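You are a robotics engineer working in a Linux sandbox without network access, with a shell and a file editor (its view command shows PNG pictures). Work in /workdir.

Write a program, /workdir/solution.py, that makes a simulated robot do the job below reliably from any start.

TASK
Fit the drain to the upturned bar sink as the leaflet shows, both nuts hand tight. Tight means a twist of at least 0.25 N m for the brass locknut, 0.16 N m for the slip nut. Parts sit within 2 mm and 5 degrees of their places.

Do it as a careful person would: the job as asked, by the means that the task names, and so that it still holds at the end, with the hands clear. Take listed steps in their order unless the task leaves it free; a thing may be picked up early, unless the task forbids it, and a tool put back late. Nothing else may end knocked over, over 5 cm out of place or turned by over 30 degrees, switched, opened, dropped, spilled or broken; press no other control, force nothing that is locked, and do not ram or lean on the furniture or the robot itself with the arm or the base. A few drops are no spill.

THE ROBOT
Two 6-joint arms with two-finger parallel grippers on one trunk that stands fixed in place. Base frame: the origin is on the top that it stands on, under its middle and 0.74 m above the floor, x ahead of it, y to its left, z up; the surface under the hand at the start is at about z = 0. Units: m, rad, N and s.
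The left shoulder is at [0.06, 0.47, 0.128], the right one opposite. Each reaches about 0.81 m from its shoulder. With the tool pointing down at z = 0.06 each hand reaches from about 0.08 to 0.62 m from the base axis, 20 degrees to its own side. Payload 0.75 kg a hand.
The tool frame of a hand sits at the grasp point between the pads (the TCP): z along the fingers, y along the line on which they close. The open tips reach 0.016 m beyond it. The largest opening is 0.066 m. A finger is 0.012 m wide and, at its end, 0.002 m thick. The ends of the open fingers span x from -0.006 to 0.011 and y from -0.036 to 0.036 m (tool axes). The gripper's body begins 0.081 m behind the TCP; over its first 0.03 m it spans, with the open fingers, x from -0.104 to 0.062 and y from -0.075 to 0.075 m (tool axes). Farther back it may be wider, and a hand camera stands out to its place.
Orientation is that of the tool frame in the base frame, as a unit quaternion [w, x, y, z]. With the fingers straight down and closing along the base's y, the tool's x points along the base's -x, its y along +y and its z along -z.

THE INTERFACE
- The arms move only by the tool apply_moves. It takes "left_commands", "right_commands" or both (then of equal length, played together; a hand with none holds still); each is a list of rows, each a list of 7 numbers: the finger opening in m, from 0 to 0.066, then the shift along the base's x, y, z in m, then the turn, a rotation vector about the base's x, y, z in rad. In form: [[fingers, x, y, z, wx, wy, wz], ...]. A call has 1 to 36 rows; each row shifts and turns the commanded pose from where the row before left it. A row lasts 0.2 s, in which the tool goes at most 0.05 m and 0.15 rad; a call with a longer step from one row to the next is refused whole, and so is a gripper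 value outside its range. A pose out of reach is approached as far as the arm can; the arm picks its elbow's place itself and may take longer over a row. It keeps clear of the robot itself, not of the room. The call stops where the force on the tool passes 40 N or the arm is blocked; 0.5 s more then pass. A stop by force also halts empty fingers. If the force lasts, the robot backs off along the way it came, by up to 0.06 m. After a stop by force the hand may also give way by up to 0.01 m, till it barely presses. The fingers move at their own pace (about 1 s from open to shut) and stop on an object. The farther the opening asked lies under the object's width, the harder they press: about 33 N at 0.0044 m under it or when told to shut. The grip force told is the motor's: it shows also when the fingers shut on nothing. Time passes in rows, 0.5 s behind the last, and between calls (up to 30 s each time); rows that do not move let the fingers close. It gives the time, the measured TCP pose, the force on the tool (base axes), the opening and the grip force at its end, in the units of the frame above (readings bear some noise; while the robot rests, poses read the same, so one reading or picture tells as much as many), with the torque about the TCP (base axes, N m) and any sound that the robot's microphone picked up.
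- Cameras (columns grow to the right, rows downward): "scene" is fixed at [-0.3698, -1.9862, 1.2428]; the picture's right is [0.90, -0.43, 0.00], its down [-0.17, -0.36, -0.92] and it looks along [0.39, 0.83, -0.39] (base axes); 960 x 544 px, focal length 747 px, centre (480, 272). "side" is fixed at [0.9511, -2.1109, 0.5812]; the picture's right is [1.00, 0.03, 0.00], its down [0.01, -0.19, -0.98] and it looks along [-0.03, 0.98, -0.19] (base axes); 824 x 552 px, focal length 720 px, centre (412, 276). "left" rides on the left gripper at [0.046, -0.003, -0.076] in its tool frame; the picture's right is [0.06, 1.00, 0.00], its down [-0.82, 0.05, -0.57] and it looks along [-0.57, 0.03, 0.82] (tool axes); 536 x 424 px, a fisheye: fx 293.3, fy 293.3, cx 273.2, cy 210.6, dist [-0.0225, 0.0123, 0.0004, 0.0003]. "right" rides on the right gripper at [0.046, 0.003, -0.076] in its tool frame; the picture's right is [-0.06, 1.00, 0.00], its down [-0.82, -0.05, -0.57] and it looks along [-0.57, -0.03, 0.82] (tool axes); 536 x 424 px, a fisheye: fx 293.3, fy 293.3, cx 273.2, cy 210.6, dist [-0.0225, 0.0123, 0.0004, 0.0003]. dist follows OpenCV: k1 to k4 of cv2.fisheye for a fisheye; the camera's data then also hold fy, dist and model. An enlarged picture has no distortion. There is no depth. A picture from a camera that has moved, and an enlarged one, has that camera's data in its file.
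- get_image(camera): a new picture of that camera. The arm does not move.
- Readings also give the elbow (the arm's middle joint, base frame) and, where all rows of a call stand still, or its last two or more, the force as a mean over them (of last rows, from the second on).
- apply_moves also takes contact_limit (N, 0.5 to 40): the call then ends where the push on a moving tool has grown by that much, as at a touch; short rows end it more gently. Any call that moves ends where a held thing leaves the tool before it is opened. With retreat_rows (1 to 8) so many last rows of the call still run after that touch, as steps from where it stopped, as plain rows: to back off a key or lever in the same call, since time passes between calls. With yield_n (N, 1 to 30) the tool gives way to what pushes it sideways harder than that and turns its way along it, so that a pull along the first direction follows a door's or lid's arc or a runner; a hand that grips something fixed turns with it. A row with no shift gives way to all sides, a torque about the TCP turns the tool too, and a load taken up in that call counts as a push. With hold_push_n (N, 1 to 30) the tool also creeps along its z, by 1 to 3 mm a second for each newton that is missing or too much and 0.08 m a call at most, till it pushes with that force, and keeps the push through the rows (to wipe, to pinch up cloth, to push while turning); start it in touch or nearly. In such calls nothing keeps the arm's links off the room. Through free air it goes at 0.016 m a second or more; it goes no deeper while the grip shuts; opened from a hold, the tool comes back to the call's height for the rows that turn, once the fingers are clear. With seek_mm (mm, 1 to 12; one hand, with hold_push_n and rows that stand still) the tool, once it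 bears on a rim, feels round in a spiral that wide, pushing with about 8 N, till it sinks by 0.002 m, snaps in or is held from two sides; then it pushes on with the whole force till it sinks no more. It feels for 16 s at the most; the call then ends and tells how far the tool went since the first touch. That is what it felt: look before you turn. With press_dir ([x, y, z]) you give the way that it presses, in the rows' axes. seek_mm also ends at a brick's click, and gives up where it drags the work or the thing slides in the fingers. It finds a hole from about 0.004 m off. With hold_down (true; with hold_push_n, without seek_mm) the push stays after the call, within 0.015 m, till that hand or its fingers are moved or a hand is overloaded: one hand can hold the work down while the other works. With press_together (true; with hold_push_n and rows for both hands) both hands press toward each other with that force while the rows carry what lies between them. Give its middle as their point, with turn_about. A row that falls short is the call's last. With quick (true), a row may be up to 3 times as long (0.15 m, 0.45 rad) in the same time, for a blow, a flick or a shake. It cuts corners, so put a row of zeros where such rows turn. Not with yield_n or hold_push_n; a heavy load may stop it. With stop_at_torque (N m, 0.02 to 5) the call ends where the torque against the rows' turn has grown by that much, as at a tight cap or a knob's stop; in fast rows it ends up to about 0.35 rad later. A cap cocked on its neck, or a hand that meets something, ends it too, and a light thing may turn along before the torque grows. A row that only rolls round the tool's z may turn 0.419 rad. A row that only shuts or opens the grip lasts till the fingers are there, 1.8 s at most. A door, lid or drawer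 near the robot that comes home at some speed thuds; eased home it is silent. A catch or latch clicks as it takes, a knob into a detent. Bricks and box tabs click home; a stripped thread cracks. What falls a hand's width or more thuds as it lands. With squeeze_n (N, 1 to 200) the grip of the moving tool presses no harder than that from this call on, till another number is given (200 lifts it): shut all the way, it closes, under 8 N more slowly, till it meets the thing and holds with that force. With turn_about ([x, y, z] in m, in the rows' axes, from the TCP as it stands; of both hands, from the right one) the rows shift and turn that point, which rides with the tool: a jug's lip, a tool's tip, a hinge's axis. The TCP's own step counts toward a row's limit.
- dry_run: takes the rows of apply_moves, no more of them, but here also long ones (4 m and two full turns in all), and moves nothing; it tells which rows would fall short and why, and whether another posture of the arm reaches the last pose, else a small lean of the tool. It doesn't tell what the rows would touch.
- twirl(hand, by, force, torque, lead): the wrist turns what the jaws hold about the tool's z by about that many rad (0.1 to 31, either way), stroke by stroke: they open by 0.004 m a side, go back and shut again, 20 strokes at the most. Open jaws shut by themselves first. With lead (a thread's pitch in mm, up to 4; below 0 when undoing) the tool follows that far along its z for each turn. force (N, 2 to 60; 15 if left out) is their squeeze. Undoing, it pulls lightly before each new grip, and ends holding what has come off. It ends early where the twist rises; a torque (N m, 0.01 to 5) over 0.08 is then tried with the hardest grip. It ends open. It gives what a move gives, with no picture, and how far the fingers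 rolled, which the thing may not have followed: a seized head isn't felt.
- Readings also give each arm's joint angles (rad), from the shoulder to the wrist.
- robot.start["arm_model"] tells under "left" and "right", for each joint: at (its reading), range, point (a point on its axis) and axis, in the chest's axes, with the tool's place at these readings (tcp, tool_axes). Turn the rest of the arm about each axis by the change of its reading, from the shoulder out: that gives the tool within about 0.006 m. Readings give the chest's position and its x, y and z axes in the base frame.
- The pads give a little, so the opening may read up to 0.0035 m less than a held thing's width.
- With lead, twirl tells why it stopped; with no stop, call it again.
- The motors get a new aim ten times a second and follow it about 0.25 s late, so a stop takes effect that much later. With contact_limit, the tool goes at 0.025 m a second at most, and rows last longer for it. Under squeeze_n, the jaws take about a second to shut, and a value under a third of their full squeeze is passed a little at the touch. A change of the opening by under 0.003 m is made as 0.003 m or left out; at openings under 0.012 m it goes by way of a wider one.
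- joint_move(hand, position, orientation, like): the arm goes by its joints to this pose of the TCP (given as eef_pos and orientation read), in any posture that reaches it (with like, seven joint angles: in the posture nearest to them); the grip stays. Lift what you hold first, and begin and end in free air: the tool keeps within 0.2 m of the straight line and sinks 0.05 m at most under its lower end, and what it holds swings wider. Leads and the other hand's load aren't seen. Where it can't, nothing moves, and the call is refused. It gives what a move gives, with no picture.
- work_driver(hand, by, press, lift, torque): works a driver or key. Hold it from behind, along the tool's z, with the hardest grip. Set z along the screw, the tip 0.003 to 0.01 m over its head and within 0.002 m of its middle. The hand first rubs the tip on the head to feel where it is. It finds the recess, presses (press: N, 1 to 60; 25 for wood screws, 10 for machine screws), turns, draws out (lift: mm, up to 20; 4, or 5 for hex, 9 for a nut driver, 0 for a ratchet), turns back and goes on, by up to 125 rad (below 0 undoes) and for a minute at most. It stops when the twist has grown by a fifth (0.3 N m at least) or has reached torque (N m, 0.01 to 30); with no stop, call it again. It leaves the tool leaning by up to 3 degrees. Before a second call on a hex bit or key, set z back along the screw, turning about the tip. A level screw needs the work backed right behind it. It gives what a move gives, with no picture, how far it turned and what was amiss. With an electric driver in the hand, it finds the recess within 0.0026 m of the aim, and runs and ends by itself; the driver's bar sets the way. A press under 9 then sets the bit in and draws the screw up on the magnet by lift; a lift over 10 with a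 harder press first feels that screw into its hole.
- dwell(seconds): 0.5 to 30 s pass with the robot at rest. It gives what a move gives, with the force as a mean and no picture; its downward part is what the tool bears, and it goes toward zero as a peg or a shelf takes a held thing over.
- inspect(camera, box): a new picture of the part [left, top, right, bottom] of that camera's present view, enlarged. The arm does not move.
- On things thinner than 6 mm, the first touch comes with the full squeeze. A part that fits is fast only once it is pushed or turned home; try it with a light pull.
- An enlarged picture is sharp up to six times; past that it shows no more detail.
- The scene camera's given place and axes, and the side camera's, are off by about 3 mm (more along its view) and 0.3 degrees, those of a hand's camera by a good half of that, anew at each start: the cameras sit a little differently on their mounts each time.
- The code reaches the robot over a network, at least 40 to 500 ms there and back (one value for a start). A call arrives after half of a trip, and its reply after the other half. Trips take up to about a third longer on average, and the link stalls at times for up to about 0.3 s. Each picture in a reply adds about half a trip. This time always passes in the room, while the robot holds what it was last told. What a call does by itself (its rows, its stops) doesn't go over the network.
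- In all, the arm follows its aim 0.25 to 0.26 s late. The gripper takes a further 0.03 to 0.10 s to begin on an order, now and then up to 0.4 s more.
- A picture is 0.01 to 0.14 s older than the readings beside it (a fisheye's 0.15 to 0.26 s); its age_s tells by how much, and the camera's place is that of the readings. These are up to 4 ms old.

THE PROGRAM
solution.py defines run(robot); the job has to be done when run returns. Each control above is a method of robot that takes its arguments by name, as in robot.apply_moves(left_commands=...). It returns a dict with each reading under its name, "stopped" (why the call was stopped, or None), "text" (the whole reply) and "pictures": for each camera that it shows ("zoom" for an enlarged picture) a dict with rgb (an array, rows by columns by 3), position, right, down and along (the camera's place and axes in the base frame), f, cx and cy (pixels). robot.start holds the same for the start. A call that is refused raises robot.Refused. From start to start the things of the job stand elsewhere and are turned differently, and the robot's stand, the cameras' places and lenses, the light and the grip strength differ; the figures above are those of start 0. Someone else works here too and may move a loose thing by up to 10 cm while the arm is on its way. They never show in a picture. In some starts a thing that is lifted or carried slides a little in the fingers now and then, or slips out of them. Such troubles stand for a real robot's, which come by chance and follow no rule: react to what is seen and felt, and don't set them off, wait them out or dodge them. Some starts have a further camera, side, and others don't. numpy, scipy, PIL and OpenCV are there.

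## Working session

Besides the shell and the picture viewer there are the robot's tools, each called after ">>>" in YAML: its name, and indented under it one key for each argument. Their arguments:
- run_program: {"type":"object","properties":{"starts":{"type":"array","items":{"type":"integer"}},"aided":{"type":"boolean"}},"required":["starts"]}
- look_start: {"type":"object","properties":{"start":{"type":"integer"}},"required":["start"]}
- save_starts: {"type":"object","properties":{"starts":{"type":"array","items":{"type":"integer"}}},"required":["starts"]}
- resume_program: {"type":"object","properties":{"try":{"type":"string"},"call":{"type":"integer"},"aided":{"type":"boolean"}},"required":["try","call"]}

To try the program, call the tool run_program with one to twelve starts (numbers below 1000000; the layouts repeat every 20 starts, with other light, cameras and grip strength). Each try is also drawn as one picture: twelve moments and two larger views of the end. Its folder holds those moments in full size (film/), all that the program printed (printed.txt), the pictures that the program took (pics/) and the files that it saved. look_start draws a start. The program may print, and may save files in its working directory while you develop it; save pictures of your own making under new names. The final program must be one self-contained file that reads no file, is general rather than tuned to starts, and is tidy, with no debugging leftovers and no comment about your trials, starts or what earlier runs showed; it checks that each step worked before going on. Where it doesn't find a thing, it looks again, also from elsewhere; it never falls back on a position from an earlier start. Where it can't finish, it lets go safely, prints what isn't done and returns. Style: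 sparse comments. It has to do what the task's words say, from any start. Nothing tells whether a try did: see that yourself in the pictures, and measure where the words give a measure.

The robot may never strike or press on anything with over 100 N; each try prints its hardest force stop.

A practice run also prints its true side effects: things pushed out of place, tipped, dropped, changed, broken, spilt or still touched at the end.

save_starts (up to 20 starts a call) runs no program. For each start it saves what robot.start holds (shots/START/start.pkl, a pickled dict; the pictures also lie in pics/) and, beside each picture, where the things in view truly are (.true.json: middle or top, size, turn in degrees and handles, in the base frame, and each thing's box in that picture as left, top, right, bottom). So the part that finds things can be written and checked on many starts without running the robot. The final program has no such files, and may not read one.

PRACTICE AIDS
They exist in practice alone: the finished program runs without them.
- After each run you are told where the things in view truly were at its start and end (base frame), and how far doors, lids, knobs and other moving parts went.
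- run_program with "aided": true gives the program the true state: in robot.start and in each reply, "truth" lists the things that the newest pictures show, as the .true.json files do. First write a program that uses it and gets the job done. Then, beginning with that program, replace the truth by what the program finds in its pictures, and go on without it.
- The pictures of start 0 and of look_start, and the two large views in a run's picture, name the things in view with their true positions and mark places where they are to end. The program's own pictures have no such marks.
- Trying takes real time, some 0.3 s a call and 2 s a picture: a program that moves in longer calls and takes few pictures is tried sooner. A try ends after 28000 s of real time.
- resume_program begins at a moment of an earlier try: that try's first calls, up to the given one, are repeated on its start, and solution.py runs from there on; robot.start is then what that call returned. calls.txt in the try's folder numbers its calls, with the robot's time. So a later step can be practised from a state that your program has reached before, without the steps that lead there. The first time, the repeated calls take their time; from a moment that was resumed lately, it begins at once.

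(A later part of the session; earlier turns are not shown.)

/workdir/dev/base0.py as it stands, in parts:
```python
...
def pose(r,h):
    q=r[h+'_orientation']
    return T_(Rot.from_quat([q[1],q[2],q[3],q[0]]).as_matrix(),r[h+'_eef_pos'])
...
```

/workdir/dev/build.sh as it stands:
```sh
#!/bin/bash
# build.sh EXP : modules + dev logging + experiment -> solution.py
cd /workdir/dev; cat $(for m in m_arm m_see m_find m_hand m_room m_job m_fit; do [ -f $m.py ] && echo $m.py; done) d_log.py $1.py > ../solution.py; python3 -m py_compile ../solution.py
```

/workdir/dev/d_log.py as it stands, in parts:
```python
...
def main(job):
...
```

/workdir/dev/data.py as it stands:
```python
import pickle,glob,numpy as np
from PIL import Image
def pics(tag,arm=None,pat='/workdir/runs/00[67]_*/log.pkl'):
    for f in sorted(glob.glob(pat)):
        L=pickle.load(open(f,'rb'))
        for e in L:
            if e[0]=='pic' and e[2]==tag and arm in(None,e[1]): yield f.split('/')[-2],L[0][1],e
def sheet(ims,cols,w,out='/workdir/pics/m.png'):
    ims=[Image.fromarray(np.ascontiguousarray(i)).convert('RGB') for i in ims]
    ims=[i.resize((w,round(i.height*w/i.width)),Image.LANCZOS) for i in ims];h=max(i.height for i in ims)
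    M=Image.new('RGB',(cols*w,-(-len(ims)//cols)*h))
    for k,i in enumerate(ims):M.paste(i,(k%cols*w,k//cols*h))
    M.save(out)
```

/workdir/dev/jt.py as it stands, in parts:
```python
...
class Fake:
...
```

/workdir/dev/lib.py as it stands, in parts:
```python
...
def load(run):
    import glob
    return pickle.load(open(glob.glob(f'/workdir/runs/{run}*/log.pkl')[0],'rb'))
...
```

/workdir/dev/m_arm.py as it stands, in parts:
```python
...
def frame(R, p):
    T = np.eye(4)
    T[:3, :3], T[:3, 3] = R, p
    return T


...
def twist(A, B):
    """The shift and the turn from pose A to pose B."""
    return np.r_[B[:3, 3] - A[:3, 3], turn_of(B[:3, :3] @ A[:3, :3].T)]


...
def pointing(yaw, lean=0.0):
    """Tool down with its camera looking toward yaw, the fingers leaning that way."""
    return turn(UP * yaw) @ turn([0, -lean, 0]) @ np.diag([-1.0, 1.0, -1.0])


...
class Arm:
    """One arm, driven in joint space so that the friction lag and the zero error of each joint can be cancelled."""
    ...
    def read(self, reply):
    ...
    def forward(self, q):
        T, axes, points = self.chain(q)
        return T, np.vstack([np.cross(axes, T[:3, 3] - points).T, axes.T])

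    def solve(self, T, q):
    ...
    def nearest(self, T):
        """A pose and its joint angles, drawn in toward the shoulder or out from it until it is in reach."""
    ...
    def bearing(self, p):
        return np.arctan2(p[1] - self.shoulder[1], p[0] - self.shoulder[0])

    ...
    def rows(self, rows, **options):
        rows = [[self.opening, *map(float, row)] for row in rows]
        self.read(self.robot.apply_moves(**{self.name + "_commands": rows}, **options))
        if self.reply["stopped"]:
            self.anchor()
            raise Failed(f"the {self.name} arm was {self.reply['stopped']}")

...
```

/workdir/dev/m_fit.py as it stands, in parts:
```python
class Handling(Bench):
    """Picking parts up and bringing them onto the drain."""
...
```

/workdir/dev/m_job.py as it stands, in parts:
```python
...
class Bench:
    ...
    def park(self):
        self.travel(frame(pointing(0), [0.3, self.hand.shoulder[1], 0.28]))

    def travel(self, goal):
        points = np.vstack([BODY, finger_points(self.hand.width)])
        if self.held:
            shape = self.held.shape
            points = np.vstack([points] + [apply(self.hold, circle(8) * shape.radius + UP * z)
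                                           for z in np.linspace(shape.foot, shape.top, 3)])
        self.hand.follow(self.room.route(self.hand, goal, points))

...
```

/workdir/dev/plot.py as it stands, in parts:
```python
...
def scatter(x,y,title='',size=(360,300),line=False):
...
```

```bash
cd /workdir/dev; cat m_fit.py d_log.py e22.py; cat sv.py jt.py lib.py
```

```text
class Handling(Bench):
    """Picking parts up and bringing them onto the drain."""

    def stance(self, hand, T, hold, rise, part=None):
        """The cost and the yaw of the best way to hold a part at T; with the part named, the fingers need room too."""
        best, own = (np.inf, 0.0), [part.name] if part else []
        for by in sorted(np.arange(-3, 3.1, 0.2), key=abs):
            cost, yaw = 0.08 * abs(by), hand.bearing(T[:3, 3]) + by
            if cost >= best[0]:
                break
            G = grip(T, hold, yaw)
            q = hand.posture(G)
            if q is None or hand.posture(shifted(G, T[:3, 2] * rise)) is None:
                continue
            cost += 0.5 * (max(0, 0.025 - self.room.clearance(hand, q, BODY, own)) / 0.017) ** 2
            if part:
                fingers = apply(G, finger_points(part.opening))
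                cost += 0.5 * (max(0, 0.006 - self.room.distance(fingers, own + ["table", "board"]).min()) / 0.005) ** 2
                cost += 30 * max(0, 0.002 - self.room.distance(fingers, own).min())
            best = min(best, (cost, yaw))
        return best

    def plan(self, part, T, goal, hands):
        """The cheapest way to take a part from T to a goal: cost, hand, hold and yaw."""
        best = (np.inf, None, None, 0.0)
        for lean, hand in product(np.arange(0, 1.01, 0.1), hands):
            cost, hold = lean + 4 * max(0, lean - part.lean), part.hold(lean)
            if cost < best[0]:
                cost += self.stance(hand, goal, hold, 0.04)[0]
            if cost < best[0]:
                here, yaw = self.stance(hand, T, hold, part.dip + 0.03, part)
                if cost + here < best[0]:
                    best = (cost + here, hand, hold, yaw)
        return best

    def free_spots(self, part):
        """Places on the board where the part could stand, those nearest to the left arm first."""
        P = apply(self.board, grid(range(-40, 101, 20), range(-60, 61, 20), [8]))
        P = P[self.room.distance(P, [part.name, "board", "table"]) > part.shape.radius + 0.012]
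        P = P[np.argsort(np.linalg.norm(P - self.left.shoulder, axis=1))]
        return [upright([x, y, self.board[2, 3] - part.shape.foot]) for x, y, _ in P]

    def goal(self, part):
        return lifted(self.sink, (self.tailpiece.seat if part is self.slip_nut else 0) - part.lead[2])

    def fetch(self, part):
        """Gets a part into a hand that can fit it; where neither reaches both, the right hands it on by the board."""
        best = self.plan(part, part.pose, self.goal(part), (self.left, self.right))
        note("plan", part.name, best[0], best[1] and best[1].name, best[1] and np.degrees(np.arccos(-best[2][2, 2])), np.degrees(best[3]))
        if best[0] > part.lean + 0.3:
            onward = [(self.plan(part, T, self.goal(part), [self.left])[0], T) for T in self.free_spots(part)[:12]]
            cost, spot = min(onward, key=lambda way: way[0], default=(np.inf, None))
            first = self.plan(part, part.pose, spot, [self.right]) if cost < np.inf else (np.inf,)
            note("relay", cost, first[0], None if spot is None else spot[:3, 3] * 1e3)
            if 0.15 + cost + first[0] < best[0]:
                self.pick(part, *first[1:])
                self.set_down(spot)
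                best = self.plan(part, part.pose, self.goal(part), (self.left, self.right))
        if best[1] is None:
            raise Failed(f"the {part.name} is out of reach")
        self.pick(part, *best[1:])

    def sight(self, part, across=0.003):
        T, support = self.refit(part, part.zoom(self.hand, part.pose), part.pose, across, 0.003)
        note("  sight", support, T[:3, 3] * 1e3, np.degrees(tilt(T)), "err", err(part, T), "F", self.hand.force)
        if support < 0.42:
            self.mark(part, None)
            raise Failed(f"the {part.name} is not where it was")
        self.mark(part, T)
        return T

    def descend(self, goal, axis, touch=9.0):
        """Down to a pose in short steps, or until the tool bears on something."""
        hand = self.hand
        free = min(hand.force[2], 6.0)
        for _ in range(12):
            left = (hand.pose[:3, 3] - goal[:3, 3]) @ axis
            if left < 0.0008 or hand.force[2] > free + touch:
                break
            hand.line(shifted(goal, axis * max(0, left - max(0.004, left / 3))), step=0.003)
        note("  down", twist(hand.pose, goal)[:3] * 1e3, hand.force)

    def pick(self, part, hand, hold, yaw):
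        self.use(hand).fingers(part.opening)
        T = part.pose
        self.travel(grip(lifted(T, part.dip + 0.03), hold, yaw))
        self.mark(part, fit(hand.look(), [part.shape], T, spread(0.006, 0.004, 0.02), self.around(part))[0])
        for height in (part.dip + 0.015, part.dip + 0.005, part.dip / 2)[:3 if part.dip > 0.02 else 2]:
            hand.line(grip(lifted(self.sight(part), height), hold, yaw), step=0.006)
        T = self.sight(part, 0.002)
        self.descend(grip(T, hold, yaw), T[:3, 2])
        T = self.sight(part, 0.002)
        off = twist(hand.pose, grip(T, hold, yaw))[:3]
        note("  off", off @ hand.pose[:3, :3] * 1e3, off * 1e3)
        if np.linalg.norm(np.cross(off, T[:3, 2])) > 0.002 or off @ T[:3, 2] < -0.0012 and hand.force[2] < 10:
            hand.nudge(off, hold[:3, 3])
        hand.fingers(0.0, part.squeeze)
        if abs(hand.width - part.width) > 0.004:
            note("  width", hand.width * 1e3)
            hand.fingers(part.opening)
            raise Failed(f"the fingers missed the {part.name}")
        self.held, self.hold = part, hold_of(hand.pose, T)
        self.mark(part, None)
        hand.line(shifted(hand.pose, T[:3, 2] * 0.035), step=0.008)
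        self.see_held()

    def see_held(self, view=None, others=()):
        """Where the part sits in the fingers now."""
        part, hand = self.held, self.hand
        if hand.width < part.width * 0.4:
            self.held = None
            raise Failed(f"the {part.name} has slipped out")
        close = view is not None
        view = view or part.zoom(hand, hand.pose @ self.hold)
        guess = hand.pose @ self.hold
        T, support = fit(view, [part.shape], guess, spread(0.001, 0.001, 0.02) if close else spread(0.002, 0.003, 0.05), others)
        if support < 0.55:
            U, share = fit(view, [part.shape], guess, spread(0.003, part.dip / 4 + 0.002, 0.15), others)
            if share > support + 0.05:
                T, support = U, share
        if not close: note("  held", support, hold_of(hand.pose, T)[:3, 3] * 1e3, np.degrees(np.arcsin(hold_of(hand.pose, T)[:2, 2])), hand.width * 1e3)
        self.part_support = support
        if support < 0.33:
            raise Failed(f"the {part.name} is not to be seen in the fingers")
        self.hold = hold_of(hand.pose, T)

    def let_go(self):
        part, hand = self.held, self.hand
        self.mark(part, hand.pose @ self.hold)
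        self.held = None
        hand.fingers(0.016 if part.wall else part.opening)
        self.withdraw()

    def withdraw(self):
        hand = self.hand
        up = shifted(hand.pose, UP * 0.025)
        hand.line(up, lifted(up, -0.045), step=0.012)

    def set_down(self, spot):
        yaw = self.stance(self.hand, spot, self.hold, 0.03, self.held)[1]
        self.travel(grip(lifted(spot, 0.03), self.hold, yaw))
        self.see_held()
        self.hand.line(grip(lifted(spot, 0.012), self.hold, yaw), step=0.005)
        self.descend(grip(spot, self.hold, yaw), UP, 6.0)
        self.let_go()

    def compare(self):
        """The held part's leading edge in the frame of what it goes onto, both from one picture."""
        hand, part = self.hand, self.held
        if part is self.slip_nut:
            view = hand.look(apply(hand.pose @ self.hold, -0.02 * UP), 0.05)
            self.see_held(view, [(TAILPIECE, self.target)])
            self.target, support = fit(view, [TAILPIECE], self.target, spread(0.002, 0.002, 0.015), self.around(self.tailpiece))
        else:
            view = hand.look(apply(self.target, -0.01 * UP), 0.06)
            self.see_held(view, [(SHANK, self.target)])
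            self.target, support = self.fit_sink(view, self.target, spread(0.002, 0.002, 0.012, 0.012))
        E = inverse(self.target) @ hand.pose @ self.hold
        note("  rel", apply(E, part.lead) * 1e3, np.degrees(E[:2, 2]), self.part_support, support, "H", self.hold[:3, 3] * 1e3, "S", self.target[:3, 3] * 1e3, deg(self.target[:3, :3])[:2], "F", hand.force)
        if support < 0.3:
            raise Failed("the drain is not to be seen")
        return apply(E, part.lead)

    def over(self, height):
        return grip(lifted(self.target, height - self.held.lead[2]), self.hold, self.yaw)

    def nudge(self, by):
        self.hand.nudge(self.target[:3, :3] @ by, apply(self.hold, self.held.lead))

    def centre(self, aim, tolerance, until=-np.inf):
        """Nudges the held part's leading edge to a place in the target's frame."""
        for _ in range(6):
            at = self.compare()
            off = aim - at
            if at[2] < until or np.hypot(*off[:2]) < tolerance and abs(off[2]) < 0.0008 + tolerance / 2:
                break
            if np.linalg.norm(off) > 0.008:
                raise Failed(f"the {self.held.name} is far off its way")
            self.nudge(off)
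        return at

    def lower(self, height, tolerance):
        self.hand.line(self.over(height), step=0.003)
        return self.centre(UP * height, tolerance)

    def insert(self, depth):
        """Into a close fit: where the part lands on the rim, it is lifted and tried again a little to one side."""
        self.lower(0.003, 0.0006)
        for side in (np.zeros(3), np.zeros(3), *circle(4) * 0.0004):
            at = self.centre(UP * 0.0015 + side, 0.00035, until=-0.0015)
            if at[2] > -0.0015:
                self.nudge(side - at - UP * 0.003)
                at = self.compare()
            if at[2] < -0.0015:
                break
        else:
            raise Failed(f"the {self.held.name} does not go in")
        for _ in range(8):
            if at[2] < 0.001 - depth:
                break
            self.hand.line(self.over(max(-depth, at[2] - 0.006)), step=0.002)
            last, at = at, self.compare()
            if at[2] > last[2] - 0.0005 and self.hand.force[2] > 10:
                break
        if at[2] > -0.005:
            raise Failed(f"the {self.held.name} sticks")

    def put(self, part):
        hand, goal = self.hand, self.goal(part)
        cost, self.yaw = self.stance(hand, goal, self.hold, 0.04)
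        if cost > 2:
            raise Failed(f"the {part.name} sits badly in the fingers")
        self.travel(grip(lifted(goal, 0.035), self.hold, self.yaw))
        self.see_held()
        if part is self.slip_nut:
            self.target = fit(hand.look(), [TAILPIECE], self.tailpiece.pose, spread(0.004, 0.003, 0.03), self.around(self.tailpiece))[0]
        else:
            self.target = self.see_sink()
            if self.target is None:
                raise Failed("the sink is not to be seen")
            self.mark_sink(self.target)
        self.lower(0.026 if part is self.slip_nut else 0.016, 0.003)
        if part is self.gasket:
            tips = apply(inverse(self.hold), grid((-2.3, 8.3), [0], [16]))[:, 2].min()
            self.lower(max(0.002, 0.004 + part.shape.foot - tips), 0.0008)
        elif part in (self.washer, self.locknut):
            self.lower(0.005, 0.0015)
            self.lower(-0.004, 0.0015)
            self.lower(-0.013, 0.0007)
        else:
            self.lower(0.012, 0.0015)
            self.insert(0.008 if part is self.tailpiece else 0.016)
        self.let_go()


import pickle, time
np.set_printoptions(precision=1, suppress=True, linewidth=250)
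LOG, TRUTH, TEXT, STATE = [], {}, [], dict(calls=0, t=0)
def truth_of(reply):
    return {t['name'].split()[-1]: t for t in reply.get('truth', [])}
def note(*a):
    TEXT.append(f"[{STATE['calls']} L{len(LOG)} {STATE['t']:.0f}s] " + ' '.join(f'{x:.2f}' if isinstance(x, float) else str(x) for x in a))
class Spy:
    def __init__(self, robot):
        self.robot, self.start, self.Refused = robot, robot.start, robot.Refused
        TRUTH.update(truth_of(robot.start))
        for h in ('left', 'right'):
            if h not in self.start['pictures']:
                r = robot.get_image(camera=h); self.start['pictures'][h] = r['pictures'][h]; TRUTH.update(truth_of(r))
    def __getattr__(self, name):
        f = getattr(self.robot, name)
        def g(**k):
            r = f(**k)
            TRUTH.update(truth_of(r)); STATE['calls'] += 1; STATE['t'] = r.get('time_s', STATE['t'])
            LOG.append(('call', name, k, {a: b for a, b in r.items() if a not in ('pictures', 'truth')}))
            if r.get('stopped'): note('STOP', r['stopped'])
            return r
        return g
_fit = fit
def fit(view, shapes, guess, spread, others=(), fingers=True, search=True):
    T, s = _fit(view, shapes, guess, spread, others, fingers, search)
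    LOG.append(('fit', [(type(x).__name__, vars(x)) for x in shapes], guess, list(spread), [(vars(x), P) for x, P in others], T, s, view.n))
    return T, s
_view = View.__init__
def _init(self, picture, tool, mount, width):
    _view(self, picture, tool, mount, width)
    self.n = len(LOG)
    p = dict(picture); p['rgb'] = cv2.imencode('.jpg', picture['rgb'], [cv2.IMWRITE_JPEG_QUALITY, 97, cv2.IMWRITE_JPEG_SAMPLING_FACTOR, cv2.IMWRITE_JPEG_SAMPLING_FACTOR_444])[1]
    LOG.append(('view', p, tool.copy(), mount.copy(), width, dict(TRUTH)))
View.__init__ = _init
def deg(R): return np.degrees(turn_of(R))
def tr(name):
    t = TRUTH.get(name.split()[-1]); return t and (t['centre'], t['foot_top_z'], t['tilt'])
def err(part, T):
    t = TRUTH.get(part.name.split()[-1])
    return t and ((apply(T, UP * part.shape.foot / 2) - t['centre']) * 1e3, t['tilt'])
def main(job):
    def run(robot):
        t0 = time.time()
        try: job(Spy(robot))
        except Failed as e: print('FAILED', e)
        finally:
            pickle.dump(LOG, open('log.pkl', 'wb')); open('trace.txt', 'w').write('\n'.join(TEXT) + '\n')
            print('real', round(time.time() - t0), 'cpu', round(time.process_time()), 'pictures', sum(e[0] == 'view' for e in LOG))
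    return run


def job(robot):
    b = Handling(robot); b.prepare()
    for part in b.parts:
        if part.pose is None: b.search(part, b.board[:3, 3])
        for k in range(4):
            try:
                if b.held is None:
                    if part.pose is None: b.search(part, near)
                    near = part.pose[:3, 3]
                    b.fetch(part)
                b.put(part); break
            except Failed as e:
                note('FAILED', e); print('FAILED', e)
                if b.hand.width < part.width * .4: b.held = None
                b.withdraw()
        else: return
        b.hand.look()
        b.stack[part] = part.seat if part is not b.locknut else -0.017; b.mark_sink(b.sink)
        note('DONE', part.name, tr(part.name), tr('sink')); print('DONE', part.name, tr(part.name))
run = main(job)
from lib import *
# sv.py RUN a:b | n ... [w=WIDTH] : views at or just before log index n (or all within a:b), with their fits
L=load(sys.argv[1]);V=[i for i,e in enumerate(L) if e[0]=='view'];idx=[];w=None;raw=False
for a in sys.argv[2:]:
    if a=='raw': raw=True
    elif a[:2]=='w=': w=int(a[2:])
    elif ':' in a: lo,hi=map(int,a.split(':'));idx+=[i for i in V if lo<=i<=hi]
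    else: idx.append(max(i for i in V if i<=int(a)))
c=min(len(idx),4 if len(idx)<=12 else 5)
sheet([label(view_of(L,i).rgb,str(i)) if raw else show_view(L,i) for i in idx],c,w or min(450,1500//c))
from lib import *
class Fake:
    def __init__(s,k): s.start=pickle.load(open(f'/workdir/shots/{k%20}/start.pkl','rb'))
def joint_log(run,name):
    L=load(run);k=int(run.split('start')[1]);A=Arm(Fake(k),name);out=[];n=0;C=None
    for i,e in enumerate(L):
        if e[0]!='call': continue
        n+=1
        if e[1]!='apply_moves': continue
        r=e[3];A.read(r);rows=e[2].get(name+'_commands')
        if C is None: C=A.forward(A.aim)[0]
        if rows is None: continue
        for w in rows: C=frame(turn(w[4:])@C[:3,:3],C[:3,3]+w[1:4])
        if r['stopped']: C=A.pose
        aim=A.solve(C,A.q)
        if aim is not None: out.append((n,len(rows),aim,A.q.copy(),A.force.copy(),A.pose.copy(),A.forward(A.q)[1].T@np.r_[A.force,A.torque]))
    return A,out
if __name__=='__main__':
    A,o=joint_log(sys.argv[1],sys.argv[2]);lo,hi=map(int,sys.argv[3:5]);np.set_printoptions(precision=0,formatter={'float':lambda x:f'{x:5.0f}'})
    for a,b in zip(o,o[1:]):
        if lo<=b[0]<=hi: print(b[0],b[1],'daim',(b[2]-a[2])*1e3,'dq',(b[3]-a[3])*1e3,'lag',(b[2]-b[3])*1e3,'F',b[4])
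import os,sys,time
for _m in ('m_arm','m_see','m_find','m_hand','m_room','m_job','m_fit'):
    _f=f'/workdir/dev/{_m}.py'
    if os.path.exists(_f): exec(compile(open(_f).read(),_f,'exec'))
from data import *
np.set_printoptions(precision=2,suppress=True,linewidth=200)
def mount_of(S,h):
    w,x,y,z=S[h+'_orientation'];p=S['pictures'][h]
    return inverse(frame(Rotation.from_quat([x,y,z,w]).as_matrix(),S[h+'_eef_pos']))@frame(turn(turn_of(np.array([p['right'],p['down'],p['along']]).T)),p['position'])
def draw(view,items,scale=1,fingers=True):
    im=cv2.resize(view.rgb,None,fx=scale,fy=scale,interpolation=cv2.INTER_CUBIC)
    for shapes,T in items:
        r=edge_profiles(view,shapes,T,(),3,fingers)
        if r is None: continue
        for u in r[2][1]: cv2.circle(im,(int((u[0]*scale-.5)*16),int((u[1]*scale-.5)*16)),14,(0,255,255),-1,cv2.LINE_AA,4)
    return im
def views(tag,arm=None):
    for name,S,e in pics(tag,arm):
        _,h,_,full,zoom,pose,width,truth=e
        M=mount_of(S,h);tool=camera_of(full)@inverse(M)
        v=View(full,tool,M,width)
        T,s=fit(v,[finger_edges(width)],v.tool,[.002]*3+[0]*3,fingers=False)
        M=inverse(T)@v.pose
        yield name,View(full,tool,M,width),(View(zoom,tool,M,width) if zoom else None),truth
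def rv(T): return np.degrees(turn_of(T[:3,:3]))
import pickle
def load(run):
    import glob
    return pickle.load(open(glob.glob(f'/workdir/runs/{run}*/log.pkl')[0],'rb'))
def view_of(L,n):
    e=L[n];p=dict(e[1]);p['rgb']=cv2.imdecode(p['rgb'],1);return View(p,e[2],e[3],e[4])
def shape_of(kind,d):
    x=object.__new__(globals()[kind]);x.__dict__.update(d);return x
def fits(L):
    return [(i,e) for i,e in enumerate(L) if e[0]=='fit']
def label(im,t):
    im=np.ascontiguousarray(im);cv2.putText(im,t,(5,28),0,.9,(0,0,0),4);cv2.putText(im,t,(5,28),0,.9,(255,0,255),2);return im
def show_view(L,n,scale=1):
    v=view_of(L,n);best={}
    for i,e in fits(L):
        if e[7]==n:
            k=str(e[1][-1][1].get('radius'))+str(e[1][-1][1].get('foot'))
            if k not in best or e[6]>best[k][6]: best[k]=e
    return label(draw(v,[([shape_of(*x) for x in e[1]],e[5]) for e in best.values()],scale),f'{n} '+' '.join(f'{e[6]:.2f}' for e in best.values()))
```

```bash
cd /workdir/dev; cat > e23.py <<'EOF'


def job(robot):
    b = Handling(robot)
    out = []
    for hand in (b.left, b.right):
        b.hand = hand
        s = 1 if hand is b.left else -1
        for p, lean in (([0.30, 0.12 * s, 0.25], 0.5), ([0.3, 0.0 * s, 0.27], 0.7)):
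            p = np.array(p)
            G = hand.nearest(frame(pointing(hand.bearing(p), lean), p))[0]
            b.travel(G)
            for size, n in ((0.002, 24), (-0.002, 36), (0.004, 16), (-0.001, 30)):
                for k in range(n):
                    before = hand.forward(hand.aim)[0]
                    hand.aim = hand.aim + size * np.array([0.7, -1.5, 1, 0.7, 0.7, 0.7])
                    hand.rows([twist(before, hand.forward(hand.aim)[0])])
                    out.append((hand.name, lean, size, hand.aim.copy(), hand.q.copy(), hand.force.copy(), hand.reply['time_s']))
                for k in range(3):
                    hand.rows([np.zeros(6)] * (1 + 4 * (k == 2)))
                    out.append((hand.name, lean, 0, hand.aim.copy(), hand.q.copy(), hand.force.copy(), hand.reply['time_s']))
        b.park()
        break
    pickle.dump(out, open('stair.pkl', 'wb'))
run = main(job)
EOF
./build.sh e23; cat plot.py; python3 -c "import matplotlib" 
```

```text
import cv2,numpy as np
def scatter(x,y,title='',size=(360,300),line=False):
    im=np.full((size[1],size[0],3),255,np.uint8);x=np.array(x,float);y=np.array(y,float)
    x0,x1,y0,y1=x.min(),x.max(),y.min(),y.max()
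    U=(20+(x-x0)/(x1-x0+1e-9)*(size[0]-30)).astype(int);V=(size[1]-20-(y-y0)/(y1-y0+1e-9)*(size[1]-50)).astype(int)
    for k,(u,v) in enumerate(zip(U,V)):
        c=(int(255*k/len(U)),0,int(255-255*k/len(U)));cv2.circle(im,(u,v),2,c,-1)
        if line and k: cv2.line(im,(U[k-1],V[k-1]),(u,v),(170,170,170))
    cv2.putText(im,f'{title} x {x0:.1f}..{x1:.1f} y {y0:.2f}..{y1:.2f}',(3,14),0,.42,(0,0,0));cv2.rectangle(im,(0,0),(size[0]-1,size[1]-1),(0,0,0))
    return imTraceback (most recent call last):
  File "<string>", line 1, in <module>
    import matplotlib
ModuleNotFoundError: No module named 'matplotlib'
```

>>> run_program:
  starts: [8,23]
  aided: true

```text
start 8: the program ran to its end; ended at 258 s after 239 calls; force stops 0; side effects: none; picture: runs/037_start8/film.png
truly, at the start (base frame, m): drain gasket middle [0.17, -0.113, 0.023], turned -92.0 degrees; friction washer middle [0.166, -0.209, 0.022], turned -92.0 degrees; flanged tailpiece middle [0.341, -0.169, 0.058], turned -92.0 degrees; brass locknut middle [0.37, -0.261, 0.015], turned -15.0 degrees; slip nut middle [0.37, -0.095, 0.022], turned 117.0 degrees; sink drain leaflet middle [0.522, -0.2, 0.133], turned -90.0 degrees; drain parts board middle [0.251, -0.165, 0.01], turned -92.0 degrees
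truly, at the end (base frame, m): drain gasket middle [0.17, -0.113, 0.023], turned -92.0 degrees; friction washer middle [0.166, -0.209, 0.022], turned -92.0 degrees; flanged tailpiece middle [0.341, -0.169, 0.058], turned -92.0 degrees; brass locknut middle [0.37, -0.261, 0.015], turned -15.0 degrees; slip nut middle [0.37, -0.095, 0.022], turned 117.0 degrees; sink drain leaflet middle [0.522, -0.2, 0.133], turned -90.0 degrees; drain parts board middle [0.251, -0.165, 0.01], turned -92.0 degrees; upturned bar sink middle [0.252, 0.09, 0.076], turned -90.0 degrees
real 140 cpu 1 pictures 2

start 23: the program ran to its end; ended at 244 s after 239 calls; force stops 0; side effects: none; picture: runs/037_start23/film.png
truly, at the start (base frame, m): drain gasket middle [0.194, -0.105, 0.023], turned -78.0 degrees; friction washer middle [0.213, -0.199, 0.022], turned -78.0 degrees; flanged tailpiece middle [0.373, -0.116, 0.058], turned -78.0 degrees; brass locknut middle [0.372, -0.044, 0.019], turned 84.0 degrees; slip nut middle [0.314, -0.216, 0.022], turned 168.0 degrees; drain parts board middle [0.285, -0.135, 0.01], turned -78.0 degrees; sink drain leaflet middle [0.546, -0.107, 0.133], turned -91.0 degrees; upturned bar sink middle [0.302, 0.14, 0.076], turned -90.0 degrees; screen panel middle [0.81, 0.37, 0.149], turned -90.0 degrees
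truly, at the end (base frame, m): drain gasket middle [0.194, -0.105, 0.023], turned -78.0 degrees; friction washer middle [0.213, -0.199, 0.022], turned -78.0 degrees; flanged tailpiece middle [0.373, -0.116, 0.058], turned -78.0 degrees; brass locknut middle [0.372, -0.044, 0.019], turned 84.0 degrees; slip nut middle [0.314, -0.216, 0.022], turned 168.0 degrees; drain parts board middle [0.285, -0.135, 0.01], turned -78.0 degrees; sink drain leaflet middle [0.546, -0.107, 0.133], turned -91.0 degrees; upturned bar sink middle [0.302, 0.14, 0.076], turned -90.0 degrees
real 133 cpu 1 pictures 2
```

```bash
cd /workdir/dev; cat > s1.py <<'EOF'
from lib import *
from plot import scatter
ims=[]
for k in (8,23):
    o=pickle.load(open(f'/workdir/runs/037_start{k}/stair.pkl','rb'))
    o=[e for e in o if e[1]==0.5]
    A=np.array([e[3] for e in o]);Q=np.array([e[4] for e in o])
    for j in range(6): ims.append(scatter((A[:,j]-A[0,j])*1e3,(Q[:,j]-A[0,j])*1e3,f'{k} j{j+1}',size=(480,380),line=True))
sheet(ims,3,480)
EOF
python3 s1.py
```

```text
(no output)
```

View /workdir/pics/m.png

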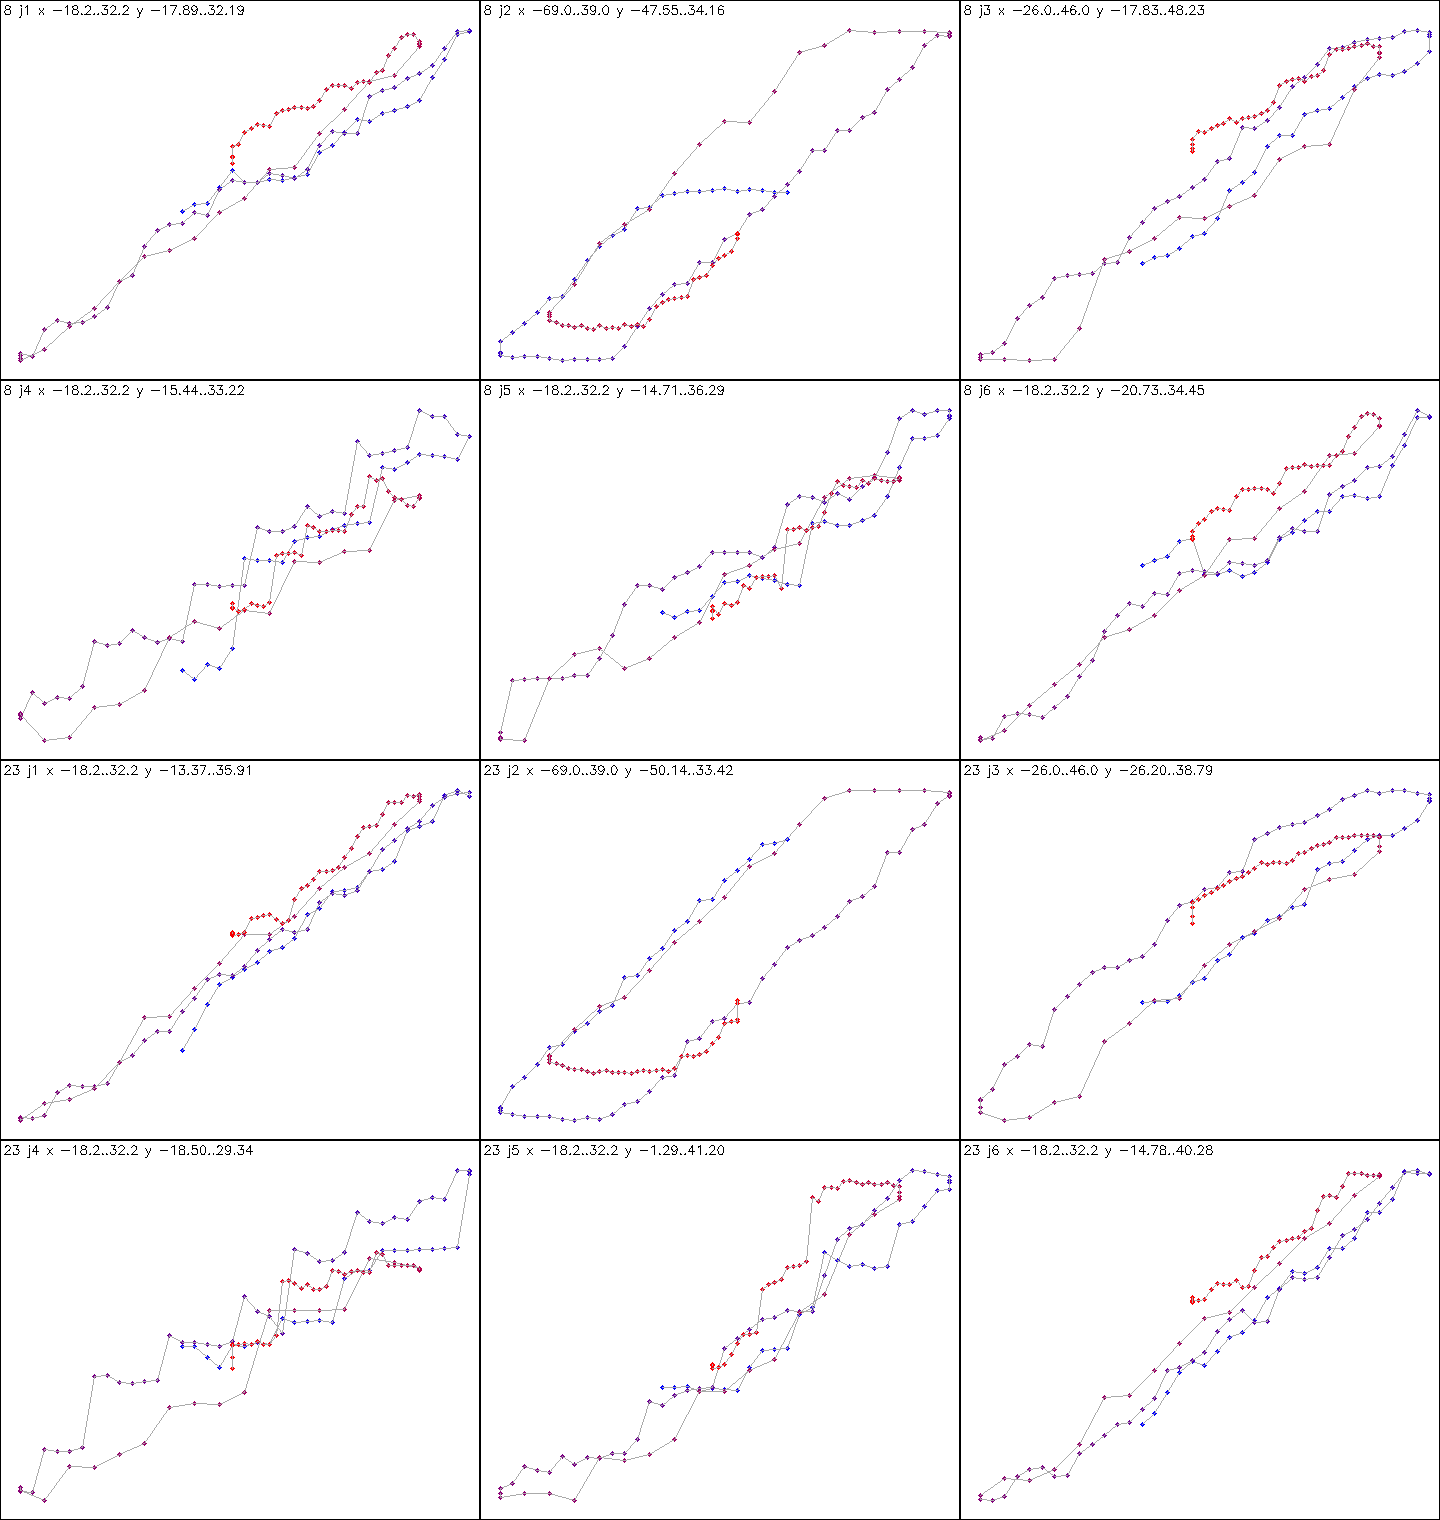

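```bash
cd /workdir/dev; cat > s2.py <<'EOF'
from lib import *
from jt import Fake
L=load('037_start8');A=Arm(Fake(8),'left')
o=pickle.load(open(f'/workdir/runs/037_start8/stair.pkl','rb'))
C=[e for e in L if e[0]=='call' and e[1]=='apply_moves'][-len(o)-1:-1]
np.set_printoptions(precision=0,formatter={'float':lambda x:f'{x:5.1f}'})
q0=o[0][3]
for e,c in list(zip(o,C))[10:70]:
    r=c[3];w,x,y,z=r['left_orientation'];pose=frame(Rotation.from_quat([x,y,z,w]).as_matrix(),r['left_eef_pos'])
    qa=np.array(r['left_joint angles'])[A.JOINTS];qp=A.solve(pose,qa)
    print(e[2],(e[3]-q0)*1e3,(qa-q0)*1e3,(qp-q0)*1e3,np.array(r['left_eef_pos'])*1e3, r['left_joint angles'][2],e[6])
print(C[20][3]['text'])
EOF
python3 s2.py
```

```text
0.002 [ 14.0 -30.0  20.0  14.0  14.0  14.0] [ 13.5  -8.9  27.1  14.0   8.3  13.0] [ 12.8  -9.7  26.9  16.4   9.8  10.9] [287.1 121.2 239.2] 0.0 14.4
0.002 [ 15.4 -33.0  22.0  15.4  15.4  15.4] [ 15.5  -8.9  27.1  16.0  18.3  14.0] [ 14.7 -10.1  27.2  15.6  18.9  14.1] [285.6 122.3 238.4] 0.0 15.5
0.002 [ 16.8 -36.0  24.0  16.8  16.8  16.8] [ 16.5 -13.9  31.1  16.0  18.3  16.0] [ 16.6 -15.5  31.4  16.5  19.1  15.7] [284.0 123.0 239.0] 0.0 16.5
0.002 [ 18.2 -39.0  26.0  18.2  18.2  18.2] [ 18.5 -15.9  32.1  16.0  18.3  18.0] [ 17.9 -16.9  32.4  18.0  18.3  15.7] [283.2 122.7 239.3] 0.0 17.5
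0.002 [ 19.6 -42.0  28.0  19.6  19.6  19.6] [ 18.5 -18.9  32.1  16.0  18.3  18.0] [ 17.1 -19.9  33.3  19.4  17.6  14.5] [283.1 123.1 240.2] 0.0 18.7
0.002 [ 21.0 -45.0  30.0  21.0  21.0  21.0] [ 20.5 -22.9  34.1  25.0  18.3  20.0] [ 19.2 -22.9  34.4  25.1  19.9  19.6] [281.0 122.9 240.8] 0.0 19.7
0.002 [ 22.4 -48.0  32.0  22.4  22.4  22.4] [ 20.5 -25.9  36.1  25.0  18.3  20.0] [ 20.3 -27.9  37.0  23.4  20.7  21.2] [280.2 123.8 241.8] 0.0 20.7
0.002 [ 23.8 -51.0  34.0  23.8  23.8  23.8] [ 20.5 -31.9  39.1  25.0  22.3  20.0] [ 19.8 -31.1  37.2  27.1  24.7  18.0] [279.2 124.5 242.7] 0.0 21.7
0.002 [ 25.2 -54.0  36.0  25.2  25.2  25.2] [ 22.5 -31.9  39.1  26.0  27.3  20.0] [ 20.2 -32.5  39.7  29.0  27.0  17.9] [278.2 125.1 242.1] 0.0 22.7
0.002 [ 26.6 -57.0  38.0  26.6  26.6  26.6] [ 25.5 -34.9  39.1  26.0  31.3  25.0] [ 24.6 -35.7  39.0  27.4  32.3  24.6] [276.3 125.3 243.2] 0.0 23.7
0.002 [ 28.0 -60.0  40.0  28.0  28.0  28.0] [ 27.5 -38.9  39.1  26.0  31.3  28.0] [ 27.8 -38.7  40.1  26.3  31.7  29.0] [275.1 125.1 244.0] 0.0 24.8
0.002 [ 29.4 -63.0  42.0  29.4  29.4  29.4] [ 32.5 -39.9  41.1  26.0  31.3  34.0] [ 30.1 -40.9  41.4  28.4  32.9  29.9] [273.6 125.0 244.3] 0.0 25.9
0.002 [ 30.8 -66.0  44.0  30.8  30.8  30.8] [ 32.5 -41.9  45.1  30.0  34.3  34.0] [ 31.6 -42.3  42.5  29.6  37.0  32.1] [272.3 125.5 244.1] 0.0 26.9
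0.002 [ 32.2 -69.0  46.0  32.2  32.2  32.2] [ 32.5 -45.9  46.1  30.0  34.3  34.0] [ 32.1 -45.3  46.3  29.4  36.2  32.6] [271.7 126.2 243.9] 0.0 27.9
0 [ 32.2 -69.0  46.0  32.2  32.2  32.2] [ 32.5 -45.9  46.1  30.0  34.3  34.0] [ 32.0 -46.0  47.4  29.4  35.8  32.5] [271.6 126.4 243.8] 0.0 28.9
0 [ 32.2 -69.0  46.0  32.2  32.2  32.2] [ 32.5 -45.9  48.1  30.0  36.3  34.0] [ 31.9 -46.7  48.2  29.5  35.8  32.4] [271.5 126.6 243.8] 0.0 29.9
0 [ 32.2 -69.0  46.0  32.2  32.2  32.2] [ 32.5 -46.9  48.1  30.0  36.3  34.0] [ 32.4 -47.1  48.5  28.5  36.0  35.9] [271.4 126.7 243.8] 0.0 31.7
-0.002 [ 30.8 -66.0  44.0  30.8  30.8  30.8] [ 29.5 -46.9  48.1  32.0  36.3  30.0] [ 29.4 -47.1  48.6  32.2  34.6  31.0] [272.0 126.8 243.9] 0.0 32.7
-0.002 [ 29.4 -63.0  42.0  29.4  29.4  29.4] [ 27.5 -46.9  48.1  33.0  36.3  27.0] [ 26.9 -45.8  45.2  32.0  38.0  26.7] [273.0 127.2 244.4] 0.0 33.7
-0.002 [ 28.0 -60.0  40.0  28.0  28.0  28.0] [ 25.5 -46.9  46.1  33.0  34.3  25.0] [ 25.5 -47.1  46.4  33.5  35.5  24.9] [273.3 127.3 244.7] 0.0 34.7
-0.002 [ 26.6 -57.0  38.0  26.6  26.6  26.6] [ 25.5 -46.9  46.1  28.0  29.3  25.0] [ 24.7 -47.7  46.4  27.9  29.9  24.6] [274.9 127.2 245.4] 0.0 35.7
-0.002 [ 25.2 -54.0  36.0  25.2  25.2  25.2] [ 23.5 -46.9  46.1  28.0  25.3  23.0] [ 23.8 -47.1  44.8  26.4  27.0  23.2] [275.9 126.8 246.0] 0.0 36.7
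-0.002 [ 23.8 -51.0  34.0  23.8  23.8  23.8] [ 23.5 -46.9  45.1  26.0  24.3  21.0] [ 22.4 -47.2  44.4  28.1  24.9  21.2] [276.4 126.6 246.4] 0.0 37.7
-0.002 [ 22.4 -48.0  32.0  22.4  22.4  22.4] [ 22.5 -46.9  45.1  26.0  22.3  20.0] [ 21.7 -47.2  44.1  27.6  23.2  19.7] [276.9 126.5 246.7] 0.0 38.8
-0.002 [ 21.0 -45.0  30.0  21.0  21.0  21.0] [ 16.5 -46.9  41.1  28.0  22.3  14.0] [ 16.0 -46.8  40.6  29.5  24.8  13.6] [278.8 127.2 247.8] 0.0 39.9
-0.002 [ 19.6 -42.0  28.0  19.6  19.6  19.6] [ 16.5 -43.9  38.1  18.0  22.3  14.0] [ 16.6 -45.2  40.3  17.9  20.1  14.4] [280.9 127.3 247.6] 0.0 40.9
-0.002 [ 18.2 -39.0  26.0  18.2  18.2  18.2] [ 16.5 -38.9  36.1  18.0  22.3  14.0] [ 17.2 -39.6  37.4  17.5  22.3  16.1] [281.2 126.5 246.3] 0.0 42.0
-0.002 [ 16.8 -36.0  24.0  16.8  16.8  16.8] [ 15.5 -34.9  32.1  18.0  22.3  13.0] [ 14.9 -34.8  32.6  16.7  23.2  14.0] [282.8 126.0 246.1] 0.0 43.0
-0.002 [ 15.4 -33.0  22.0  15.4  15.4  15.4] [ 11.5 -31.9  31.1  19.0  22.3   9.0] [ 11.1 -30.7  29.2  18.7  22.5   9.7] [284.5 125.6 245.8] 0.0 44.2
-0.002 [ 14.0 -30.0  20.0  14.0  14.0  14.0] [  9.5 -29.9  29.1  16.0  15.3   9.0] [  9.2 -28.2  27.6  16.8  16.1   7.3] [286.4 124.8 246.0] 0.0 45.2
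-0.002 [ 12.6 -27.0  18.0  12.6  12.6  12.6] [ 11.5 -27.9  29.1  16.0  13.3   9.0] [  9.9 -28.5  28.4  15.4  13.9   8.3] [286.5 124.6 246.0] 0.0 46.2
-0.002 [ 11.2 -24.0  16.0  11.2  11.2  11.2] [ 11.5 -22.9  22.1  16.0  13.3   9.0] [ 10.5 -23.4  22.3  15.1  14.9   9.0] [287.2 123.2 246.2] 0.0 47.2
-0.002 [  9.8 -21.0  14.0   9.8   9.8   9.8] [  9.5 -22.9  22.1  16.0  13.3   7.0] [  9.0 -22.8  20.7  15.9  16.0   7.4] [287.7 123.3 246.5] 0.0 48.2
-0.002 [  8.4 -18.0  12.0   8.4   8.4   8.4] [  9.5 -17.9  18.1   7.0  13.3   7.0] [  8.9 -17.0  17.0   7.5  16.0   7.8] [289.7 123.0 245.5] 0.0 49.2
-0.002 [  7.0 -15.0  10.0   7.0   7.0   7.0] [  9.5 -15.9  17.1   7.0  13.3   7.0] [  9.5 -15.5  15.3   7.2  16.2   8.4] [289.8 122.5 245.5] 0.0 50.2
-0.002 [  5.6 -12.0   8.0   5.6   5.6   5.6] [  8.5 -10.9  15.1   7.0  11.3   7.0] [  7.6 -11.3  14.1   8.2  13.2   6.3] [291.0 121.8 244.5] 0.0 51.2
-0.002 [  4.2  -9.0   6.0   4.2   4.2   4.2] [  4.5  -8.9  13.1   7.0  10.3   4.0] [  3.1 -10.9  14.6   9.6  10.7   1.3] [292.6 122.4 244.4] 0.0 52.2
-0.002 [  2.8  -6.0   4.0   2.8   2.8   2.8] [  4.5  -6.9  11.1   7.0  10.3   4.0] [  3.7  -8.1  14.2   9.2   8.2   2.0] [292.9 121.6 243.6] 0.0 53.2
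-0.002 [  1.4  -3.0   2.0   1.4   1.4   1.4] [  2.5  -3.9   8.1  -1.0   8.3   2.0] [  2.7  -5.2  11.6  -0.6   6.3   1.1] [295.3 121.8 243.6] 0.0 54.3
-0.002 [  0.0   0.0   0.0  -0.0   0.0  -0.0] [  2.5   0.1   6.1  -1.0   8.3   2.0] [  2.2  -1.2   6.8   0.5   9.2   1.2] [295.8 121.1 243.5] 0.0 55.3
-0.002 [ -1.4   3.0  -2.0  -1.4  -1.4  -1.4] [  2.5   5.1   1.1  -1.0   8.3  -0.0] [  1.5   4.2   1.8  -0.9   9.3  -0.0] [297.1 120.1 243.2] 0.0 56.4
-0.002 [ -2.8   6.0  -4.0  -2.8  -2.8  -2.8] [ -0.5   5.1   1.1  -1.0   6.3  -3.0] [ -0.9   3.6   2.8   0.3   4.6  -2.8] [298.1 120.1 243.5] 0.0 57.4
-0.002 [ -4.2   9.0  -6.0  -4.2  -4.2  -4.2] [ -4.5  10.1  -0.9  -0.0   1.3  -8.0] [ -5.5   8.5   0.6   1.7   0.2  -7.8] [300.5 119.6 242.7] 0.0 58.4
-0.002 [ -5.6  12.0  -8.0  -5.6  -5.6  -5.6] [ -5.5  10.1  -0.9  -1.0  -2.7 -10.0] [ -5.9   9.3  -0.7  -1.4  -2.0 -10.1] [301.5 119.4 243.1] 0.0 59.5
-0.002 [ -7.0  15.0 -10.0  -7.0  -7.0  -7.0] [ -9.5  14.1  -0.9  -1.0  -5.7 -13.0] [-10.1  12.6  -1.4  -1.1  -3.8 -14.4] [303.4 119.7 242.1] 0.0 60.5
-0.002 [ -8.4  18.0 -12.0  -8.4  -8.4  -8.4] [-11.5  14.1  -2.9  -1.0  -5.7 -15.0] [-11.5  13.4  -0.9  -0.3  -5.1 -16.0] [303.9 119.8 241.7] 0.0 61.5
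-0.002 [ -9.8  21.0 -14.0  -9.8  -9.8  -9.8] [-11.5  21.1  -5.9  -8.0  -5.7 -17.0] [-12.9  18.6  -4.3  -5.9  -6.2 -18.5] [306.0 119.5 240.9] 0.0 62.6
-0.002 [-11.2  24.0 -16.0 -11.2 -11.2 -11.2] [-11.5  22.1  -7.9 -10.0  -5.7 -17.0] [-13.0  21.6  -6.3  -8.1  -5.8 -16.9] [306.7 119.2 240.4] 0.0 63.6
-0.002 [-12.6  27.0 -18.0 -12.6 -12.6 -12.6] [-11.5  26.1  -9.9 -10.0  -5.7 -17.0] [-12.1  24.1  -8.5  -8.6  -6.2 -15.9] [306.9 118.4 240.2] 0.0 64.7
-0.002 [-14.0  30.0 -20.0 -14.0 -14.0 -14.0] [-12.5  31.1 -14.9 -10.0  -5.7 -17.0] [-13.4  30.1 -14.1  -9.8  -5.6 -16.9] [308.5 117.5 239.8] 0.0 65.7
-0.002 [-15.4  33.0 -22.0 -15.4 -15.4 -15.4] [-16.5  33.1 -16.9  -8.0  -5.7 -20.0] [-17.8  32.4 -15.7  -7.5  -6.4 -22.0] [310.1 117.8 239.5] 0.0 66.7
-0.002 [-16.8  36.0 -24.0 -16.8 -16.8 -16.8] [-16.5  33.1 -17.9 -12.0 -14.7 -20.0] [-17.4  32.5 -16.7 -11.3 -13.3 -22.3] [311.3 116.9 240.5] 0.0 67.7
-0.002 [-18.2  39.0 -26.0 -18.2 -18.2 -18.2] [-16.5  33.1 -17.9 -12.0 -14.7 -20.0] [-18.1  31.9 -15.4 -10.2 -16.2 -22.3] [311.5 116.8 240.5] 0.0 68.7
0 [-18.2  39.0 -26.0 -18.2 -18.2 -18.2] [-18.5  35.1 -17.9 -12.0 -14.7 -20.0] [-18.3  32.1 -15.6 -10.1 -16.2 -22.6] [311.6 116.8 240.5] 0.0 69.8
0 [-18.2  39.0 -26.0 -18.2 -18.2 -18.2] [-18.5  35.1 -17.9 -12.0 -14.7 -20.0] [-18.6  32.8 -16.3  -9.9 -16.1 -23.0] [311.8 116.7 240.5] 0.0 70.8
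0 [-18.2  39.0 -26.0 -18.2 -18.2 -18.2] [-16.5  35.1 -17.9 -15.0 -14.7 -19.0] [-15.9  33.0 -16.6 -16.5 -16.0 -18.2] [311.8 116.6 240.5] 0.0 72.6
0.004 [-15.4  33.0 -22.0 -15.4 -15.4 -15.4] [-12.5  35.1 -17.9 -15.0  -5.7 -15.0] [-12.8  33.3 -17.4 -15.2  -5.5 -14.7] [309.6 117.1 239.7] 0.0 73.7
0.004 [-12.6  27.0 -18.0 -12.6 -12.6 -12.6] [ -9.5  35.1 -17.9 -10.0  -2.7 -12.0] [ -9.2  33.7 -18.3 -12.8  -0.5  -9.0] [307.6 116.5 239.4] 0.0 74.7
0.004 [ -9.8  21.0 -14.0  -9.8  -9.8  -9.8] [ -5.5  35.1 -10.9 -10.0  -0.7  -8.0] [ -6.2  34.1 -11.6  -9.8  -0.4  -8.7] [305.4 116.5 236.6] 0.0 75.8
0.004 [ -7.0  15.0 -10.0  -7.0  -7.0  -7.0] [ -2.5  31.1   3.1  -8.0  -3.7  -3.0] [ -2.3  30.5   1.9  -7.9  -3.0  -4.3] [302.3 117.5 233.1] 0.0 76.8
time_s: 25.9
left_eef_pos: [0.2751, 0.1251, 0.244]
left_orientation: [0.194, 0.451, 0.863, -0.124]
left_force: [5.7, -5.4, 1.2]
left_wrist_torque: [-0.17, -0.11, -0.01]
left_gripper_width: 0.066
left_finger_force: 0.0
left_joint angles: [1.002, -0.14, 0.0, 1.745, 0.024, 1.072, 0.031]
left_elbow: [0.0689, 0.4549, 0.4331]
right_eef_pos: [0.328, -0.4036, 0.343]
right_orientation: [-0.003, -0.002, 1.0, -0.001]
right_force: [0.9, -0.2, -0.6]
right_wrist_torque: [0.0, 0.01, 0.05]
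right_gripper_width: 0.066
right_finger_force: 0.1
right_joint angles: [0.244, -0.202, 0.0, 1.401, -0.002, 1.95, 0.239]
right_elbow: [0.058, -0.4709, 0.4341]
left joints allow a turn about the tool's z of: [2.967, -2.967]
chest position: [-0.0001, -0.0001, 0.1279]
chest axes: [[1.0, 0.0, 0.0], [0.0, 1.0, 0.0], [0.0, 0.0, 1.0]]
```

```bash
cd /workdir/dev; cat > e24.py <<'EOF'


def job(robot):
    b = Handling(robot)
    out = []
    hand = b.left
    p = np.array([0.30, 0.12, 0.25])
    G = hand.nearest(frame(pointing(hand.bearing(p), 0.5), p))[0]
    b.travel(G)
    def rec(tag): out.append((tag, hand.aim.copy(), hand.q.copy(), hand.pose.copy(), hand.force.copy(), hand.reply['time_s']))
    for k in range(40): hand.rows([np.zeros(6)]); rec('zero1')
    for k in range(15): hand.rows([np.zeros(6)] * 10); rec('zero10')
    for k in range(10): hand.read(robot.dwell(seconds=2)); rec('dwell')
    for k in range(40): hand.rows([np.array([0, 0, 1e-5 * (-1) ** k, 0, 0, 0])]); rec('tiny')
    for k in range(30): hand.rows([np.array([0, 0, -1e-3, 0, 0, 0])]); rec('down1')
    for k in range(30): hand.rows([np.array([0, 0, 1e-3, 0, 0, 0])]); rec('up1')
    for k in range(30): hand.rows([np.array([0, 0, -1e-3, 0, 0, 0])]); rec('down1b')
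    for k in range(20): hand.rows([np.array([0, 0, 0, 0, 0, 0]) + np.r_[0, 0, 0, hand.forward(hand.aim)[0][:3, 2] * 0.01 * (-1) ** k]]); rec('roll')
    for k in range(15): hand.read(robot.apply_moves(right_commands=[[0.066, 0, 0, 0.002, 0, 0, 0]])); rec('other')
    pickle.dump(out, open('stair.pkl', 'wb'))
run = main(job)
EOF
./build.sh e24
```

```text
(no output)
```

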